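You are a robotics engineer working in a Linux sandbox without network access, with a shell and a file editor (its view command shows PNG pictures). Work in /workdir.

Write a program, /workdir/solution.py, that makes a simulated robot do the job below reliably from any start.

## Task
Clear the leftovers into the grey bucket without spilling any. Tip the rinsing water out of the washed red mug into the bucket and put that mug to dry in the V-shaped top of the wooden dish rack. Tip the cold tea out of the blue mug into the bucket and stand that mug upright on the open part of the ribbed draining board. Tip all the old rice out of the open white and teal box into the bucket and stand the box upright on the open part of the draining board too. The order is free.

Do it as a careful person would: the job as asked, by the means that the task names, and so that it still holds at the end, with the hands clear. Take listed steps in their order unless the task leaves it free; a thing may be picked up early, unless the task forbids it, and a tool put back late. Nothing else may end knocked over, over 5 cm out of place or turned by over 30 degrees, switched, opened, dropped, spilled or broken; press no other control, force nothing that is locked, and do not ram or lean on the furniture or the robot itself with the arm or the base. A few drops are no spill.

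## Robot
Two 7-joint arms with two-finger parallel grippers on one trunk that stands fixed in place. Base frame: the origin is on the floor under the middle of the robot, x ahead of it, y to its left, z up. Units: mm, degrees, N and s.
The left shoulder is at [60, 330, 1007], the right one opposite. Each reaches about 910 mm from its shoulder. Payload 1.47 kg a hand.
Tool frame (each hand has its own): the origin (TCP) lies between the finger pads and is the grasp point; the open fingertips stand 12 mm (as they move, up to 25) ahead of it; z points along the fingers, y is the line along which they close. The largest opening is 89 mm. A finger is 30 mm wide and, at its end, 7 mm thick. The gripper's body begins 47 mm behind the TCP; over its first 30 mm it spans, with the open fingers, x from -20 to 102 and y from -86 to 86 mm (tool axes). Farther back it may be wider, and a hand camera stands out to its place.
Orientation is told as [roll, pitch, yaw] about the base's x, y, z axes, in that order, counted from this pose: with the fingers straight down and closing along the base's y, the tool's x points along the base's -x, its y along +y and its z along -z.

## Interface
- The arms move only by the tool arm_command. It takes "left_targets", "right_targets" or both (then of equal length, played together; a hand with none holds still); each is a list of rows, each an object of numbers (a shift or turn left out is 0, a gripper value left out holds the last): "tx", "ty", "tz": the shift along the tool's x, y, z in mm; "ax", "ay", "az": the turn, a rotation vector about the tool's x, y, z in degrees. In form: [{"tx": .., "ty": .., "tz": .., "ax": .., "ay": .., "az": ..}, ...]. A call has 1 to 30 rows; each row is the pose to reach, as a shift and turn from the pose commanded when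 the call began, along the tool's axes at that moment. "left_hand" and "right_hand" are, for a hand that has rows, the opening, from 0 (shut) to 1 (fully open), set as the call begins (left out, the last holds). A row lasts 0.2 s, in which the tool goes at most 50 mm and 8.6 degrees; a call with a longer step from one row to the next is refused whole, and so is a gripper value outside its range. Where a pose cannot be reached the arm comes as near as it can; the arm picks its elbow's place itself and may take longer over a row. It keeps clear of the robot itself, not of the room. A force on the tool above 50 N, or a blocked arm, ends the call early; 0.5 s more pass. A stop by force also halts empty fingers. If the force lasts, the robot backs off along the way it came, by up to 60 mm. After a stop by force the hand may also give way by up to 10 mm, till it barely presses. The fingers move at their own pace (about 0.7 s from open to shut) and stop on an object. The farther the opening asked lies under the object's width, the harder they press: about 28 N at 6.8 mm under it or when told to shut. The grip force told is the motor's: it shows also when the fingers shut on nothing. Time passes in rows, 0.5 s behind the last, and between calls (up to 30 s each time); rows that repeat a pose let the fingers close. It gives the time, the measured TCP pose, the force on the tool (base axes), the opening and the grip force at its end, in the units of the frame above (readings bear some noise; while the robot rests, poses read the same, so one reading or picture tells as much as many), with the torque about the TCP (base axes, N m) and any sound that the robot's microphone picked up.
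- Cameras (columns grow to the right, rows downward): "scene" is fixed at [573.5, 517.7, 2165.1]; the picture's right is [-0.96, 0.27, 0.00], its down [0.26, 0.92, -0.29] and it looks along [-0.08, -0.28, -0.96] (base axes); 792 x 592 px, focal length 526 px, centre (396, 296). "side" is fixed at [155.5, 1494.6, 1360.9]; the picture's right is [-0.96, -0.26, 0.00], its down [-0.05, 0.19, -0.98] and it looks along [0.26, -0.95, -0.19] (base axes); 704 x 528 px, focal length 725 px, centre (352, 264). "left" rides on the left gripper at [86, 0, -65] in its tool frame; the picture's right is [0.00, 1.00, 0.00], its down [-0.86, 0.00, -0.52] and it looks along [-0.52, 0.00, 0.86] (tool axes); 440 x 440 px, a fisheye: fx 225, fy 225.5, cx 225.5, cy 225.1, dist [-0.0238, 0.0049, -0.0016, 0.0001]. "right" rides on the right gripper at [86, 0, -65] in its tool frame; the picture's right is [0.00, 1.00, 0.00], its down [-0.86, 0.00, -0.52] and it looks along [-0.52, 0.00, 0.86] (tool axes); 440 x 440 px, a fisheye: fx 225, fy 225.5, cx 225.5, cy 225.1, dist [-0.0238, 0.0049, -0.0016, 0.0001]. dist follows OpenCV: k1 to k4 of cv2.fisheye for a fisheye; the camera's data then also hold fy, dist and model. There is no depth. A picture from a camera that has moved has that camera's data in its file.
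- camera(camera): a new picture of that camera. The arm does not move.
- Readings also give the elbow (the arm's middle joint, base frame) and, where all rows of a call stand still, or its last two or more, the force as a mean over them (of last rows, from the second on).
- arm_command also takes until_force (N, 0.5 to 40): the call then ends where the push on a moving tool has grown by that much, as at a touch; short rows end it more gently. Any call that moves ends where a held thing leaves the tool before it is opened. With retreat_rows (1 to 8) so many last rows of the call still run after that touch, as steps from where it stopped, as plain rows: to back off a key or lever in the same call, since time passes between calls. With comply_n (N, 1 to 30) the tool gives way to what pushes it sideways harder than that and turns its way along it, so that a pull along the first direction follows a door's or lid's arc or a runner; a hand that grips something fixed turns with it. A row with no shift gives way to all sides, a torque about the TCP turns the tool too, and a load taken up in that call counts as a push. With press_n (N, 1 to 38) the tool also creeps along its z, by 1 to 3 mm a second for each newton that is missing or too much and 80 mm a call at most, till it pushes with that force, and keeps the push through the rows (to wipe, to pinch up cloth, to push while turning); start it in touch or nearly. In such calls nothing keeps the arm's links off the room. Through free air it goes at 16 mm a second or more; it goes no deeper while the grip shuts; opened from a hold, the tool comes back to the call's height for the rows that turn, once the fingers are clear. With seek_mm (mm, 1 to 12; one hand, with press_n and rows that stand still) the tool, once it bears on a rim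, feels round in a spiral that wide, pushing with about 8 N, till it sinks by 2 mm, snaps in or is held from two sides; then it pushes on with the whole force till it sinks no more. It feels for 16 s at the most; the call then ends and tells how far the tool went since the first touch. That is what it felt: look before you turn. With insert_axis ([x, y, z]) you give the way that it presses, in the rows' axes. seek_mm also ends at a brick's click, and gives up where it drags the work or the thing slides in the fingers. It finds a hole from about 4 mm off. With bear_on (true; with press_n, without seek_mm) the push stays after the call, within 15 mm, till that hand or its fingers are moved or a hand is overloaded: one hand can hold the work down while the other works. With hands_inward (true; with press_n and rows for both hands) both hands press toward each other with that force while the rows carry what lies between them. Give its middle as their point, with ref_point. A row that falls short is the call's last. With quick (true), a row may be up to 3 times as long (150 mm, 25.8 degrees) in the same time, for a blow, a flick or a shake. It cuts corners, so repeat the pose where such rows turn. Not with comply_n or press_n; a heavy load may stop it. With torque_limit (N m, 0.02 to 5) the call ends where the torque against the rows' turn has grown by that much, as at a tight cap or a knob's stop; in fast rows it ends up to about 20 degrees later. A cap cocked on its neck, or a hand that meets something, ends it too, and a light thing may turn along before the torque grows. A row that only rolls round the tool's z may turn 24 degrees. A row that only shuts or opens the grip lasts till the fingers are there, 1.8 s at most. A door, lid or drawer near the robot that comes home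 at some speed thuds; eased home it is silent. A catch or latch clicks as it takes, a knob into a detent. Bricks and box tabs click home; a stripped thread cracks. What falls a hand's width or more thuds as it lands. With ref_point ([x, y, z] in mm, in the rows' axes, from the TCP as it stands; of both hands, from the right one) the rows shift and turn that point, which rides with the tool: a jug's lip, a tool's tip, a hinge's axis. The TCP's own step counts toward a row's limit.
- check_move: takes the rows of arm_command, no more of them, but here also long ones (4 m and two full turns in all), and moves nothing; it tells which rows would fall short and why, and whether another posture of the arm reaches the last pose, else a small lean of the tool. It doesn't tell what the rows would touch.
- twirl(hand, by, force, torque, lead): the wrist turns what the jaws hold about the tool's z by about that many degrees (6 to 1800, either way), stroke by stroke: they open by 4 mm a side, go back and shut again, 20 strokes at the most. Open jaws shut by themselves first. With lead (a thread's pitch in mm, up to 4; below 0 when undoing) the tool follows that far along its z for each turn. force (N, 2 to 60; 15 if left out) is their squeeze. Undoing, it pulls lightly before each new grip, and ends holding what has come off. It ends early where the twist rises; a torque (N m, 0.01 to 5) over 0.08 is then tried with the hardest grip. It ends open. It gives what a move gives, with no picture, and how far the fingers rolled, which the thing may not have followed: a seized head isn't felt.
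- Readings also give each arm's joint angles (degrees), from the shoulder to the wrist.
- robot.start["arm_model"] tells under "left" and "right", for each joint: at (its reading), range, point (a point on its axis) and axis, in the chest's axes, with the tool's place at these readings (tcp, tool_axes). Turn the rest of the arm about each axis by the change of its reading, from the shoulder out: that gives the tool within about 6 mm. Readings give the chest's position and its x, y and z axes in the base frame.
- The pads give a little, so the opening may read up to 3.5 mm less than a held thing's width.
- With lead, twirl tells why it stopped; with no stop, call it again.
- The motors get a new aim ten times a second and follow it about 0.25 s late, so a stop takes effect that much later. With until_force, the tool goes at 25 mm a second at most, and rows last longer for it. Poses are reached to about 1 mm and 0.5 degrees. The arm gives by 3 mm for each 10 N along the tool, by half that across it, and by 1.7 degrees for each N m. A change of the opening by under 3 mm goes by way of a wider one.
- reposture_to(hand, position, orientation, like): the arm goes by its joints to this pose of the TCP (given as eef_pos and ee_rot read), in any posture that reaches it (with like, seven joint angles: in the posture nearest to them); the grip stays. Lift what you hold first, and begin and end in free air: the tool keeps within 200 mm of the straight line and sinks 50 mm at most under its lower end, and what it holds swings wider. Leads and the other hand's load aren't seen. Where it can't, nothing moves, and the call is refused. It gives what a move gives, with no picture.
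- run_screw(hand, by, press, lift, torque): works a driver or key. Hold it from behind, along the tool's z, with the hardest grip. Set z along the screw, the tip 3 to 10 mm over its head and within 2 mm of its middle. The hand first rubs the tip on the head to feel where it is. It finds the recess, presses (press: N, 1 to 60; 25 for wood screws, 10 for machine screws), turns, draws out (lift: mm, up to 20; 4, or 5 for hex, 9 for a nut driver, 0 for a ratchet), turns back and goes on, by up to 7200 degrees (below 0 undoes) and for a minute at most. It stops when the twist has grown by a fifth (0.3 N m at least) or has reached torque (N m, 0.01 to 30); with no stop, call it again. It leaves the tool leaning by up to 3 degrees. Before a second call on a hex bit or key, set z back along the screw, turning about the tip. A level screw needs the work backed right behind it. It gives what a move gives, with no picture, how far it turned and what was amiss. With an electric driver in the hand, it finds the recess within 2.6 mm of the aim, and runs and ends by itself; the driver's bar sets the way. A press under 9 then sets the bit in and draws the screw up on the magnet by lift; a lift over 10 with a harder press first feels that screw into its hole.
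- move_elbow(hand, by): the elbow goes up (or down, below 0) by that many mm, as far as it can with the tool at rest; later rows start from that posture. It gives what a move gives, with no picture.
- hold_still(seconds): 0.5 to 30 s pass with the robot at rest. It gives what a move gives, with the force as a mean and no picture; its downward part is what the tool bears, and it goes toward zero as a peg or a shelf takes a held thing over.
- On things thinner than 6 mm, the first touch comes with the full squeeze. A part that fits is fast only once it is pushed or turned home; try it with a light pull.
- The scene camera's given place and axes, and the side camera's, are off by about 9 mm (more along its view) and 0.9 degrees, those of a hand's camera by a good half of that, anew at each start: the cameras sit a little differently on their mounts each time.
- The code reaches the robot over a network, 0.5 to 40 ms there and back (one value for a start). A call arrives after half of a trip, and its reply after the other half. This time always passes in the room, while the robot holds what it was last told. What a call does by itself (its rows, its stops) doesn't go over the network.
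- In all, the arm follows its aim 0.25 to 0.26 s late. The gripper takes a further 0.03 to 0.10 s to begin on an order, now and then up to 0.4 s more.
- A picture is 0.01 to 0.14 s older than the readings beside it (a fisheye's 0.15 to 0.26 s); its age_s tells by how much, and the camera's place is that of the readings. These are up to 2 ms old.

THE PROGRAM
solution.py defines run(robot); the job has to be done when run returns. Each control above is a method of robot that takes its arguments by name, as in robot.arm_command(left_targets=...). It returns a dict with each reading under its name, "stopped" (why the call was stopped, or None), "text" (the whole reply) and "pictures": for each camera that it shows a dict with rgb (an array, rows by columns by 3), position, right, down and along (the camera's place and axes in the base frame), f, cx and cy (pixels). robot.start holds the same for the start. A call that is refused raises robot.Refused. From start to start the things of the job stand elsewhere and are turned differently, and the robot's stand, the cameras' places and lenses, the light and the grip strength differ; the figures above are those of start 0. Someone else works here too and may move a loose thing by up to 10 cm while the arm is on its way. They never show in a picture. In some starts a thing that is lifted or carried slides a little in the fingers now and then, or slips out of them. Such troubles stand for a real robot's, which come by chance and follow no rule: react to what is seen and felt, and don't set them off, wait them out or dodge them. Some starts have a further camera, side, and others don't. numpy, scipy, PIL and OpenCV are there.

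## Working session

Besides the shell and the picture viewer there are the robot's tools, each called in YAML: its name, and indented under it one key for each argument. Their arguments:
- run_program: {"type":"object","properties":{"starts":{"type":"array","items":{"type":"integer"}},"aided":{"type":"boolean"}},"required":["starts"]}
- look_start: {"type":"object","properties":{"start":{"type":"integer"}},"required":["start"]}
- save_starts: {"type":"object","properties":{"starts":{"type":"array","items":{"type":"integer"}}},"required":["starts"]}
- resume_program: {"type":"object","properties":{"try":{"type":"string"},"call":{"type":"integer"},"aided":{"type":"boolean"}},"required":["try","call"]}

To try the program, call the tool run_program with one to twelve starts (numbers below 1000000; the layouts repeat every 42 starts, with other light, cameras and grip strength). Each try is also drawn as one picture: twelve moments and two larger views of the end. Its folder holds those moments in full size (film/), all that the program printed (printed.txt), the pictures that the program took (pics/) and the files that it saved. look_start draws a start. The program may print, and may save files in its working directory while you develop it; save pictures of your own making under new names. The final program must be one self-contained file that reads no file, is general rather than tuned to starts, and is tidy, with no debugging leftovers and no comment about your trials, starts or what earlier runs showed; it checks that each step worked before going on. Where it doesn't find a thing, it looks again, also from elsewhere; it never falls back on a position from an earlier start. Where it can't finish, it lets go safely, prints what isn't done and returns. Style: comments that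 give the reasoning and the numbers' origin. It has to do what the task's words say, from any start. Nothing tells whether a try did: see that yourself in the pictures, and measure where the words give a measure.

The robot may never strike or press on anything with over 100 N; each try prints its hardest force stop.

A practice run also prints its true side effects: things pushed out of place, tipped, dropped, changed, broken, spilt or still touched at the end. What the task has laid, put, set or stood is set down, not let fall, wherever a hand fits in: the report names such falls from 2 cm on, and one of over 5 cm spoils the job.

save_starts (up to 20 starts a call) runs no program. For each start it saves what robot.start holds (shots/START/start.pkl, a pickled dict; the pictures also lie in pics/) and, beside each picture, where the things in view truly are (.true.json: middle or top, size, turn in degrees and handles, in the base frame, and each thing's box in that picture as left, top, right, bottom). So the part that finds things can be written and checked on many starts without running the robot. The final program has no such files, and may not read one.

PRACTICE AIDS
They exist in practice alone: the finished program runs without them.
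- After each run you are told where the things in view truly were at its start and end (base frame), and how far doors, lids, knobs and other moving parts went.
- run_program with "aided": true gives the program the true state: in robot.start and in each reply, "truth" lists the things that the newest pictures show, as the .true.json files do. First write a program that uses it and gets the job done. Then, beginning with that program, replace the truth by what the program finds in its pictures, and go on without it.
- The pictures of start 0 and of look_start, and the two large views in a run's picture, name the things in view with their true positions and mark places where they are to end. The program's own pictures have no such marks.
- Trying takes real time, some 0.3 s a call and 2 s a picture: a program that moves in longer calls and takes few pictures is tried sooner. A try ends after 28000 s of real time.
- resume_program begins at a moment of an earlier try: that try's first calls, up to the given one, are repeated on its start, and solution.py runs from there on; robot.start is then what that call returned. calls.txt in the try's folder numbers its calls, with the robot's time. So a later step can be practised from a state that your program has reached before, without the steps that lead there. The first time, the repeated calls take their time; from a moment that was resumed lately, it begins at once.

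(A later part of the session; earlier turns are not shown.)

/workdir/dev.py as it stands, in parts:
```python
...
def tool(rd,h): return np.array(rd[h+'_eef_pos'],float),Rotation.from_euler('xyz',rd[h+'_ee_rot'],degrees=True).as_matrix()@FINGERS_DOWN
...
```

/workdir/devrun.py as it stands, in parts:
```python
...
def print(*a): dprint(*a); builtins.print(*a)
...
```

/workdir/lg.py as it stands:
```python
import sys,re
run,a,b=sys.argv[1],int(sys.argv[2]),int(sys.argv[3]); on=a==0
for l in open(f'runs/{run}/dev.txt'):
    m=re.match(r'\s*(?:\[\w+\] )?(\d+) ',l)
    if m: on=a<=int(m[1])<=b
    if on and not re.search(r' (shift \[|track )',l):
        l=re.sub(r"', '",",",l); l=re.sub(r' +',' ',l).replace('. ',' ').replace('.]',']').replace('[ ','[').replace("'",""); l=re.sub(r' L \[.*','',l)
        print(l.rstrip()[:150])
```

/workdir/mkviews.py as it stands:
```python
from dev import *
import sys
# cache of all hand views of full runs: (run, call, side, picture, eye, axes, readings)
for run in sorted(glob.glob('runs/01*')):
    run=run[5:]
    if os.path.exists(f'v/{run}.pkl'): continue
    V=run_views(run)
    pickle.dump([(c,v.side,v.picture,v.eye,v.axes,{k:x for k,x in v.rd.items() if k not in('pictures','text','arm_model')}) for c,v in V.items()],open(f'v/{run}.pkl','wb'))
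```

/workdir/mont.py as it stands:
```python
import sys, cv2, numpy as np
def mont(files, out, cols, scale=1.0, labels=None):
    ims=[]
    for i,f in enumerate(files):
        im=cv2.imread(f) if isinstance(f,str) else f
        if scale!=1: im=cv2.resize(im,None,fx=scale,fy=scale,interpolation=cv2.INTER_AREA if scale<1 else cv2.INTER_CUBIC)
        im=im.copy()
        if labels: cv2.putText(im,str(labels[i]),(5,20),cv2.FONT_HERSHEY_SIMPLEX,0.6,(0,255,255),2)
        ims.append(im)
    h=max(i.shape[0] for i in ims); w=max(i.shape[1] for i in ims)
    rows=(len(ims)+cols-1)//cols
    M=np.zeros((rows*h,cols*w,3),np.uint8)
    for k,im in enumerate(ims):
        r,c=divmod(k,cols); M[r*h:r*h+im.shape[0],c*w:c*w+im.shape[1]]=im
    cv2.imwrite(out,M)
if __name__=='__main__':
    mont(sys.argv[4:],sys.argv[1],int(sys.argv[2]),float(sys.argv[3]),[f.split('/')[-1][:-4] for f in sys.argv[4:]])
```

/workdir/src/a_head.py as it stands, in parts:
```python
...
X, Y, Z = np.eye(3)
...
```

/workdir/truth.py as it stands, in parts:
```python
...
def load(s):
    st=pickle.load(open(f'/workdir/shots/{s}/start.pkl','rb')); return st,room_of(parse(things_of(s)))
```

```bash
cd /workdir; cat > held.py <<'E'
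from dev import *
import sys
# per hold: centre in tool frame, then changes: call, shift in the world's (down, level) and pivot about the finger axis
for run in sys.argv[1:]:
    log=pickle.load(open(f'runs/{run}/log.pkl','rb')); rd={}; last=None; out=''
    for i,(t,k,o) in enumerate(log):
        rd.update(o)
        hs=[h for h in ('left','right') if rd[h+'_grip_force']>5]
        if not hs:
            if '|' in out: print(run[4:],out)
            out=''; last=None; continue
        h=hs[0]; tcp,ax=tool(rd,h); T=[x for x in o.get('truth',[]) if x['name'] in('mug','fragrant rice box') and np.linalg.norm(np.array(x['centre'])-tcp)<170]
        if not T or t=='camera': continue
        x=min(T,key=lambda x:np.linalg.norm(np.array(x['centre'])-tcp)); c=(np.array(x['centre'])-tcp)@ax
        if last is None: out=f"{h[0]} {x['name'][-3:]} c{i} {c.round().astype(int)} w{rd[h+'_grip_width']:.0f} f{rd[h+'_grip_force']:.0f}"; last=c; up=Z@ax; dt0=0
        else:
            pt=np.degrees(np.arccos(np.clip((ax@up)[2],-1,1))); dt=x['tilt']-pt
            if np.linalg.norm(c-last)>3.5: out+=f" |c{i} {(ax@(c-last)).round().astype(int)} t{x['tilt']}/{pt:.0f} w{rd[h+'_grip_width']:.0f}"; last=c
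E
python3 held.py 015_start{13,14,7,11} | cut -c1-250; python3 lg.py 015_start13 0 999 | grep -E "hold|lying|down|off|replan"
```

```text
start14 r mug c46 [-17   0  26] w78 f20 |c60 [-1  0 -4] t36/41 w77
start14 r mug c86 [-28   3  12] w79 f19 |c103 [ 5  0 -5] t94/101 w79 |c104 [ -7  -4 -35] t32/90 w77 |c108 [ 0 -2 -4] t72/118 w77 |c114 [ 5 -3 -6] t54/1 w77
start14 l mug c285 [-31  -5  11] w79 f20 |c293 [2 3 0] t58/59 w78 |c305 [ 1 -2 -4] t3/1 w78
start14 l box c412 [13  0 54] w47 f20 |c421 [-1  0 -5] t2/0 w47
start14 l box c432 [16 -1 54] w47 f20 |c437 [ 1  1 -6] t2/0 w47
start14 l box c454 [24  0 52] w47 f20 |c462 [ 0  1 -5] t14/18 w47 |c468 [-1  1 -4] t0/6 w47
start14 l box c500 [-8  0 51] w47 f20 |c504 [ 0  0 -4] t1/0 w47
start7 l box c287 [-28   0  50] w47 f27 |c291 [ 0 -1 -6] t1/0 w46 |c305 [ 0 -4 -1] t75/75 w46
start11 r mug c68 [-27  -4  11] w79 f27 |c82 [ 0  5 -9] t95/104 w78 |c83 [ 0  1 -5] t73/90 w78 |c91 [-1 -3 -3] t14/1 w77
start11 r mug c108 [-27   0  17] w77 f27 |c109 [ -7   2 -38] t2/0 w78 |c112 [ -1  -2 -92] t1/0 w0
start11 l mug c255 [-29   0  10] w77 f28 |c259 [ 0  0 -4] t1/0 w77 |c262 [ 2  3 -5] t28/28 w78 |c263 [ 3  1 -2] t58/59 w78
start11 l box c323 [-28   0  49] w46 f27 |c327 [ 0  0 -7] t1/0 w46
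50 t87 hold [-7.2 -0 1.2 77.4 178.5] 0.36
50 t87 replan (hoist,shift,stand) -0.06
53 t92 hold [-7.2 -0 1.6 77 178.5] 0.37
57 t104 hold [-7.1 -0 1.8 76.8 178.5] 0.36
59 t112 down [-0.3 -0.2 -0.6] 88.5 77.5
77 t141 hold [45.8 0 5.5 75.6 180.4] 0.49
80 t147 hold [46.5 0 6.8 75.8 180.4] 0.53
87 t169 hold [47 0 7.9 77.3 180.4] 0.59
91 t180 hold [44.7 0 6 77.1 180.4] 0.53
93 t189 down [1 -0.3 0 ] 88.5 77.7
99 t197 lying [-76.3 8.3 189.5 1.6] 0.40
117 t236 hold [45.8 0 3.2 74.1 31.5] 0.60
120 t243 hold [46.3 0 3.5 74.7 31.5] 0.62
127 t264 hold [46.2 0 4.4 76.9 31.5] 0.56
133 t277 hold [46 0 3.8 76.2 31.5] 0.58
136 t283 hold [45 0 3 76.7 31.5] 0.57
138 t292 down [-1 0.1 0.6] 78.6 89.1
159 t336 hold [69 0 30.8 125.4 0 ] 0.50
162 t343 hold [69.8 0 26.3 122.5 0 ] 0.52
169 t365 hold [70.2 0 26.9 121.8 0 ] 0.58
175 t379 hold [70 0 26.9 122.8 0 ] 0.51
178 t385 hold [70 0 26.9 122.8 0 ] 0.52
180 t394 down [0.4 -1.1 0.5] 46.7 89.1
```

```bash
cd /workdir; python3 lg.py 015_start7 75 135 | grep -v "^The\|stage"; python3 lg.py 015_start11 80 135 | grep -v "^The\|stage"; python3 lg.py 015_start14 305 425 | grep  "plan\|hold"
```

```text
77 t140 down [0.4 0.3 -16.6] 88.7 78.2
 [moved] 78 red [449 -120 952] -161.0 35 -> [448 -123 951] -163.0 36
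 [moved] 79 red [448 -123 951] -163.0 36 -> [445 -124 950] -165.0 38
82 t147 find red mug (435.8,28.4,-27.0) 0.13 0.00 0.00
89 t159 find red mug (423.3,-115.9,7.5) 0.19 1.82 0.94
89 t159 plan red mug [46 0 7 76 200] -0.34 [take,lift,to_bucket,tip,to_rack,lay]
97 t174 find red mug (420.1,-118.9,19.5) 0.17 1.10 0.99
106 t188 find red mug (428.2,-116.8,-31.5) 0.29 1.42 0.97
106 t188 plan red mug [46 0 7 76 160] -0.24 [take,lift,to_bucket,tip,to_rack,lay]
114 t202 find red mug (418.6,-119.9,19.5) 0.17 1.13 0.95
124 t219 find red mug (428.5,-116.8,-34.5) 0.27 1.44 0.99
124 t219 plan red mug [0 0 0 73 0] -0.65 [take,hoist,shift,stand]
130 t257 find red mug (416.8,-119.4,21.0) 0.19 1.57 0.96
134 t261 find red mug (433.1,-118.6,-118.5) 0.24 0.19 0.00
81 t152 hold [47.2 0 8.1 75.4 170 ] 0.54
85 t162 hold [28 0 12.6 77.5 170 ] 0.51
85 t162 replan (to_rack,lay) None
85 t162 replan (right,shift,stand) None
Stopped with the red mug: there is no way on in this hold
98 t212 down [0.4 -0.4 4.1] 88.9 77.0
103 t219 find red mug (462.1,-121.2,-22.5) 0.29 0.78 0.78
103 t219 plan red mug [20 0 0 73 180] 0.57 [take,hoist,shift,stand]
106 t251 find red mug (462.1,-121.2,-22.5) 0.30 0.58 0.58
111 t262 hold [14.8 0 3.2 109.6 180 ] 0.42
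111 t262 replan (shift,stand) None
111 t262 replan (lift,shift,stand) 1.97
 [moved] 112 red [475 -126 954] -23.0 2 -> [472 -129 952] -23.0 1
 [stopped] 112 arm_command stopped in row 9 (right hand): the held thing left the tool; the commanded pose is now the measured one
Stopped with the red mug: stopped in row 9 (right hand): the held thing left the tool; the commanded pose is now the measured one
120 t278 find red mug (456.4,-118.0,-24.0) 0.23 0.90 0.90
120 t278 plan red mug [0 0 0 73 200] 0.49 [take,hoist,shift,stand]
124 t304 find red mug (455.5,-121.1,-22.5) 0.36 0.70 0.25
130 t315 hold [-17 -0 -18.9 93.4 201.5] 0.36
130 t315 replan (shift,stand) None
130 t315 replan (lift,shift,stand) 1.97
133 t321 hold [-32.2 -0 -52.1 103.4 201.5] 0.40
133 t321 replan (shift,stand) 1.97
307 t731 hold [44 0 6.5 84.3 163 ] 0.55
307 t731 replan (to_board,stand) 0.17
310 t737 hold [44 0 6.5 84.5 163 ] 0.58
317 t754 plan rice box [40 0 36 138 0] 0.46 [take,hoist,shift,stand]
329 t804 hold [40 0 32.9 139.3 0 ] 0.50
333 t810 hold [38.8 0 32.8 140.3 0 ] 0.53
340 t825 plan rice box [20 0 36 138 0] 0.33 [take,hoist,shift,stand]
349 t865 hold [19.5 0 32.8 138.7 0 ] 0.50
354 t876 hold [19.2 0 33 138.8 0 ] 0.49
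361 t892 plan rice box [20 0 36 138 0] 0.49 [take,hoist,shift,stand]
373 t945 hold [19.3 0 33.5 139.1 0 ] 0.48
377 t950 hold [19.5 0 33.4 138.9 0 ] 0.47
384 t966 plan rice box [10 0 24 136 0] 0.36 [take,hoist,shift,stand]
395 t1012 hold [9.5 0 21.8 136.4 0 ] 0.46
399 t1018 hold [9.7 0 21.6 136.1 0 ] 0.43
406 t1034 plan rice box [10 0 24 136 0] 0.60 [take,hoist,shift,stand]
415 t1079 hold [9.5 0 20.6 136.6 0 ] 0.43
419 t1084 hold [9.5 0 20.5 136.6 0 ] 0.44
```

```bash
cd /workdir && ls && wc -l src/* && cat src/a_head.py
```

```text
__pycache__
bench.py
body.py
both.sh
build.py
calls.py
core.py
dev.py
devlog.py
devrun.py
draw.py
exp3.py
exp4.py
exp5.py
hb.py
held.py
hops.py
kin.py
lg.py
look.py
mkviews.py
mont.py
o1.txt
o2.txt
pics
runs
shots
solution.py
src
src_v1
src_v2
start0
summ.py
sv.py
t1.out
t1.py
t2.py
t3.py
t4.py
t5.py
tr.py
truth.py
v
vis.py
x1.py
x2.py
x3.py
x4.py
x5.py
xlib.py
   92 src/a_head.py
  220 src/b_shapes.py
  477 src/c_plan.py
  418 src/d_see.py
  127 src/e_act.py
  344 src/f_job.py
 1678 total
import contextlib
import copy
from dataclasses import dataclass

import cv2
import numpy as np
from scipy.spatial.transform import Rotation

# Sizes of the things and of the kitchen (mm), measured in calibrated pictures.
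COUNTER_Z = 904.0
MUG_RADIUS, MUG_HEIGHT = 39.0, 95.0
HANDLE_REACH, HANDLE_HEIGHT = 77.0, 55.0
BOX_LENGTH, BOX_WIDTH, BOX_HEIGHT = 115.0, 48.0, 170.0
BOX_FACES, BOX_MOUTH = (112.0, 45.0), (102.0, 34.0)     # between its edges as they show
BOX_MOUTH_NEAR = (109.0, 33.5)     # from near, the thin end flaps show too
BUCKET_RADIUS, BUCKET_RIM_Z = 133.0, 1002.0
SEAT = (6.0, 191.0)       # a mug's axis in the V: toward the lower wing, and over the worktop
BOARD_MIDDLE, BOARD_HALF = np.array([243.0, -575.0]), np.array([125.0, 100.0])
WORKTOP_MIDDLE, WORKTOP_HALF = np.array([130.0, 125.0]), np.array([165.0, 115.0])
BASIN_MIDDLE, RACK_MIDDLE = (265.0, -265.0, 0.0), (310.0, -850.0, 0.0)

NOTE = lambda *a: None


def sind(a):
    return np.sin(np.radians(a))


def cosd(a):
    return np.cos(np.radians(a))


def wrap(a):
    return (a + 180.0) % 360.0 - 180.0


def level(angle):
    """Level unit vectors with these headings."""
    angle = np.asarray(angle, float)
    return np.stack([cosd(angle), sind(angle), np.zeros_like(angle)], -1)


def turn(axis, angle):
    """Rotation matrices about one unit axis, for any array of angles in degrees."""
    k = np.cross(np.eye(3), axis)
    angle = np.asarray(angle, float)[..., None, None]
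    return np.eye(3) + sind(angle) * k + (1 - cosd(angle)) * (k @ k)


X, Y, Z = np.eye(3)


def tool_axes(pose):
    """A pose is [x, y, z, heading, lean, roll]. The fingers lean from straight down toward
    the heading; at roll 0 they close level, with the camera on top. So whatever is held
    stays upright while only the place and the heading change."""
    return turn(Z, pose[..., 3]) @ turn(Y, -pose[..., 4]) @ turn(X, 180.0) @ turn(Z, pose[..., 5])


def rotate(axes, points):
    return (axes @ points[..., None])[..., 0]


def ring(radius, z, count):
    return radius * level(np.arange(count) * 360.0 / count) + z * Z


def mesh(*values):
    """Every combination of the values, one to a row."""
    return np.stack(np.meshgrid(*values, indexing="ij"), -1).reshape(-1, len(values)).astype(float)


@dataclass
class Place:
    """Where something stands: the middle of its foot and its heading."""
    x: float
    y: float
    yaw: float = 0.0
    z: float = COUNTER_Z

    @property
    def point(self):
        return np.array([self.x, self.y, self.z])

    def outward(self, points):
        return np.asarray(points, float) @ turn(Z, self.yaw).T + self.point

    def inward(self, points):
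        return (points - self.point) @ turn(Z, self.yaw)

    def apart(self, other):
        return np.hypot(self.x - other.x, self.y - other.y)
```

```bash
cd /workdir && cat src/b_shapes.py
```

```text
# --------------------------------------------------------------------------------------
# The arm and the room as shapes
# --------------------------------------------------------------------------------------

# Balls that cover the right arm's links in the outline of the side pictures: link, place
# from the shoulder with all joints at zero, radius. The left arm is its mirror image.
LINK_BALLS = np.array([
    (0, 0, 0, -180, 52), (0, 0, 0, -90, 52), (0, 0, 0, 0, 56), (0, 0, 55, 0, 52),
    (1, 0, 95, 0, 50), (1, 0, 95, 62, 48), (1, 0, 95, 125, 48), (1, 0, 50, 125, 50),
    (1, 0, 0, 130, 52), (2, 0, 0, 200, 48), (2, 25, 0, 250, 48), (2, 52, 0, 293, 52),
    (2, 52, -45, 293, 48), (3, 52, -88, 293, 48), (3, 14, -88, 335, 46), (3, -25, -86, 375, 48),
    (3, -25, -45, 375, 46), (3, -25, 0, 375, 50), (3, -25, 0, 440, 45), (4, -25, 0, 500, 45),
    (4, -25, -45, 560, 42), (4, -25, -60, 636, 45), (5, -25, 10, 636, 48), (5, -101, 0, 636, 52),
    (5, -101, 0, 700, 45)], float)
SHOULDER, UPPER_ARM, ELBOW, WRIST = 4, 9, 11, 19     # where these begin among the balls
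# The same for the open hand in the tool frame: body, box on its back, camera and stalk,
# knuckles, and last the fingers.
HAND_BALLS = np.array(
    [(0, 0, -145, 44), (0, 18, -110, 40), (0, -18, -110, 40), (0, 28, -72, 28),
     (0, -28, -72, 28), (-42, 0, -97, 26), (86, 0, -65, 18), (58, 0, -90, 12)]
    + [(x, side * y, z, r) for x, y, z, r in
       ((0, 75, -68, 13), (0, 64, -48, 15), (0, 52, -25, 15), (8, 51, 2, 10), (-8, 51, 2, 10))
       for side in (1, -1)], float)
FINGER_BALLS = 6
CAMERA_PLACE = np.array([86.0, 0.0, -65.0])
CAMERA_AXES = np.array([(0, -0.856, -0.517), (1, 0, 0), (0, -0.517, 0.856)])    # right, down, along

MUG_POINTS = np.vstack([ring(MUG_RADIUS, z, 8) for z in (0, MUG_HEIGHT / 2, MUG_HEIGHT)]
                       + [[(62, 0, 82), (HANDLE_REACH, 0, HANDLE_HEIGHT), (62, 0, 28)]])
BOX_POINTS = mesh([-0.5, 0, 0.5], [-0.5, 0.5], np.linspace(0, 1, 5)) * (BOX_LENGTH, BOX_WIDTH, BOX_HEIGHT)


@dataclass
class Thing:
    name: str
    hand: str
    colour: str
    is_mug: bool
    to_rack: bool = False
    place: Place = None
    emptied: bool = False
    done: bool = False
    tries: int = 0
    better_places: np.ndarray = None

    @property
    def height(self):
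        return MUG_HEIGHT if self.is_mug else BOX_HEIGHT

    @property
    def width(self):
        return 2 * MUG_RADIUS if self.is_mug else BOX_WIDTH

    @property
    def points(self):
        return MUG_POINTS if self.is_mug else BOX_POINTS

    @property
    def tilt(self):
        """Liquid is out once the wall slopes; rice needs its 35 degrees of repose on top of
        the 13 by which the box narrows."""
        return 118.0 if self.is_mug else 145.0

    @property
    def highest_hold(self):
        """Above this the pads have less than half their face on the upright wall."""
        return MUG_HEIGHT - 2 if self.is_mug else BOX_HEIGHT - 16

    @property
    def home(self):
        """Middle and half size of the free surface on which the thing is expected."""
        return (BOARD_MIDDLE, BOARD_HALF) if self.to_rack else (WORKTOP_MIDDLE, WORKTOP_HALF)

    @property
    def stages(self):
        pouring = () if self.emptied else ("to_bucket", "tip") if self.to_rack else ("to_bucket", "tip", "right")
        return ("take", "lift", *pouring, *(("to_rack", "lay") if self.to_rack else ("to_board", "stand")))


def block_distance(p, low, high):
    out = np.maximum(np.asarray(low, float) - p, p - np.asarray(high, float))
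    return np.linalg.norm(np.maximum(out, 0), axis=-1) + np.minimum(out.max(-1), 0)


def corner_distance(a, b):
    return np.hypot(np.maximum(a, 0), np.maximum(b, 0)) + np.minimum(np.maximum(a, b), 0)


def post_distance(p, x, y, radius, top):
    return corner_distance(np.hypot(p[..., 0] - x, p[..., 1] - y) - radius, p[..., 2] - top)


def rod_distance(p, a, b):
    a, along = np.asarray(a, float), np.subtract(b, a)
    share = np.clip((p - a) @ along / (along @ along), 0, 1)
    return np.linalg.norm(p - a - share[..., None] * along, axis=-1)


class Room:
    """What has been found so far, and how far any point is from it."""

    def __init__(self, things):
        self.things = things
        self.sink = self.bucket = self.rack = None

    def counter_distance(self, points):
        """The worktop is L-shaped; the sink's rim stands 9 mm above it."""
        p = self.sink.inward(points)
        return corner_distance(np.minimum(-55 - p[..., 0], 255 - p[..., 1]), p[..., 2] - 9)

    def rack_distance(self, points):
        """Seen along its V the rack is five boards, 24 mm thick: the near wing and its leg, the
        far wing and its leg, and the cup shelf. Their front ends differ a little."""
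        p = self.rack.inward(points)
        boards = (((0, 124), (132, 235), -188), ((0, 135), (-130, 5), -188), ((0, 124), (-138, 277), -204),
                  ((0, 135), (128, 5), -204), ((95, 35), (178, 77), -182))
        return np.min([corner_distance(rod_distance(p[..., 1:], a, b) - 12, np.maximum(front - p[..., 0], p[..., 0] - 208))
                       for a, b, front in boards], 0)

    def thing_distance(self, thing, points):
        p = thing.place.inward(points)
        if not thing.is_mug:
            return block_distance(p, (-BOX_LENGTH / 2, -BOX_WIDTH / 2, 0),
                                  (BOX_LENGTH / 2, BOX_WIDTH / 2, BOX_HEIGHT))
        return np.minimum(post_distance(p, 0, 0, MUG_RADIUS, MUG_HEIGHT),
                          block_distance(p, (0, -7, 20), (HANDLE_REACH, 7, 88)))

    def distance(self, points, skip=()):
        """To all but the worktop and what is named in skip."""
        p = self.sink.inward(points)
        found = [
            548 - p[..., 0], p[..., 1] + 1045,                          # the two walls
            block_distance(p, (440, -330, 400), (560, 900, 1000)),      # utensils on the wall
            post_distance(p, 428, -478, 24, 310),                       # tap: column,
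            post_distance(p, 430, -408, 36, 168),                       # lever
            rod_distance(p, (428, -478, 285), (377, -305, 297)) - 33,   # and swan neck
            post_distance(p, 445, 78, 78, 250),                         # crock of utensils,
            rod_distance(p, (460, 50, 130), (480, -55, 225)) - 48,      # with spatulas leaning out
            post_distance(p, 470, 175, 32, 215),                        # pepper mill
            post_distance(p, 383, 255, 48, 230),                        # washing-up liquid
            post_distance(p, 286, 310, 42, 180),                        # soap
            block_distance(p, (485, 0, 0), (560, 900, 330)),            # chopping board
            block_distance(p, (350, 305, 0), (560, 900, 290)),          # spray bottle and roll
            block_distance(p, (20, 350, 0), (560, 900, 80)),            # dishes
            post_distance(points, -140, 0, 45, 1500),                   # the robot's own mast
            block_distance(points, (-170, -110, 1430), (20, 110, 1600)),  # and head
            post_distance(points, self.bucket.x, self.bucket.y, BUCKET_RADIUS + 14, BUCKET_RIM_Z)]
        if "rack" not in skip:
            found.append(self.rack_distance(points))
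        found += [self.thing_distance(thing, points) for thing in self.things
                  if thing.place is not None and thing.name not in skip]
        return np.min(found, 0)


class Arm:
    """Kinematics from robot.start["arm_model"], for many postures (in degrees) at once."""

    def __init__(self, start, hand):
        model = start["arm_model"][hand]
        chest, axes = np.array(start["chest position"]), np.array(start["chest axes"])
        self.low, self.high = np.array(model["range"], float).T
        self.pivots = np.array(model["point"]) @ axes + chest
        self.axes = np.array(model["axis"]) @ axes
        self.axes /= np.linalg.norm(self.axes, axis=1, keepdims=True)
        self.tcp = np.array(model["tcp"]) @ axes + chest
        self.tool = (np.array(model["tool_axes"]) @ axes).T
        # Keep the model as it is with all joints at zero, where the balls are given.
        tcp, tool, pivots, axes, _ = self.forward(-np.array([model["at"]]))
        self.tcp, self.tool, self.pivots, self.axes = tcp[0], tool[0], pivots[0], axes[0]
        self.shoulder = self.pivots[0]
        self.links = self.shoulder + LINK_BALLS[:, 1:4] * (1, -1 if hand == "left" else 1, 1)

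    def forward(self, q):
        frame, shift = np.tile(np.eye(3), (len(q), 1, 1)), np.zeros((len(q), 3))
        pivots, axes, frames = [], [], []
        for pivot, axis, angle in zip(self.pivots, self.axes, q.T):
            pivots.append(frame @ pivot + shift)
            axes.append(frame @ axis)
            frame = frame @ turn(axis, angle)
            shift = pivots[-1] - frame @ pivot
            frames.append((frame, shift))
        return (frame @ self.tcp + shift, frame @ self.tool,
                np.stack(pivots, 1), np.stack(axes, 1), frames)

    def solve(self, q, pose, rounds):
        """Least joint motion toward the poses, which is how the arm itself follows rows.
        Gives the postures, the miss in mm and how far each is from being singular."""
        goal = tool_axes(pose)
        for count in range(rounds + 1):
            tcp, tool, pivots, axes, _ = self.forward(q)
            twist = Rotation.from_matrix(goal @ tool.transpose(0, 2, 1)).as_rotvec()
            # A radian counts as much as 300 mm, the length of a link.
            error = np.hstack([(pose[:, :3] - tcp) / 300, twist])
            size = np.linalg.norm(error, axis=1, keepdims=True)
            jacobian = np.concatenate([np.cross(axes, tcp[:, None] - pivots) / 300, axes], 2)
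            gram = jacobian.transpose(0, 2, 1) @ jacobian
            if count == rounds:
                return q, size[:, 0] * 300, np.sqrt(np.abs(np.linalg.eigvalsh(gram)[:, 0]))
            error = error / np.maximum(size / 0.5, 1)
            step = jacobian @ np.linalg.solve(gram + 4e-4 * np.eye(6), error[..., None])
            q = np.clip(q + np.degrees(step[..., 0]), self.low, self.high)

    def droop(self, q):
        """By how many mm the elbow rises for each degree that the joints move while the tool
        stays. The arm likes its elbow high and gives up a posture with a droop of over 1.2."""
        tcp, _, pivots, axes, frames = self.forward(q)
        frame, shift = frames[2]
        rise = np.cross(axes, (frame @ self.links[ELBOW] + shift)[:, None] - pivots)[..., 2]
        jacobian = np.concatenate([np.cross(axes, tcp[:, None] - pivots) / 300, axes], 2)
        idle = np.linalg.svd(jacobian)[0][..., -1]
        return np.radians(np.abs((rise * idle)[:, :3].sum(1)))

    def balls(self, q):
        """Centres and radii of the balls of the links and of the hand, and the tool's pose."""
        tcp, tool, _, _, frames = self.forward(q)
        links = np.stack([frames[link][0] @ ball + frames[link][1]
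                          for link, ball in zip(LINK_BALLS[:, 0].astype(int), self.links)], 1)
        hand = HAND_BALLS[:, :3] @ tool.transpose(0, 2, 1) + tcp[:, None]
        return np.concatenate([links, hand], 1), np.r_[LINK_BALLS[:, 4], HAND_BALLS[:, 3]], tcp, tool
```

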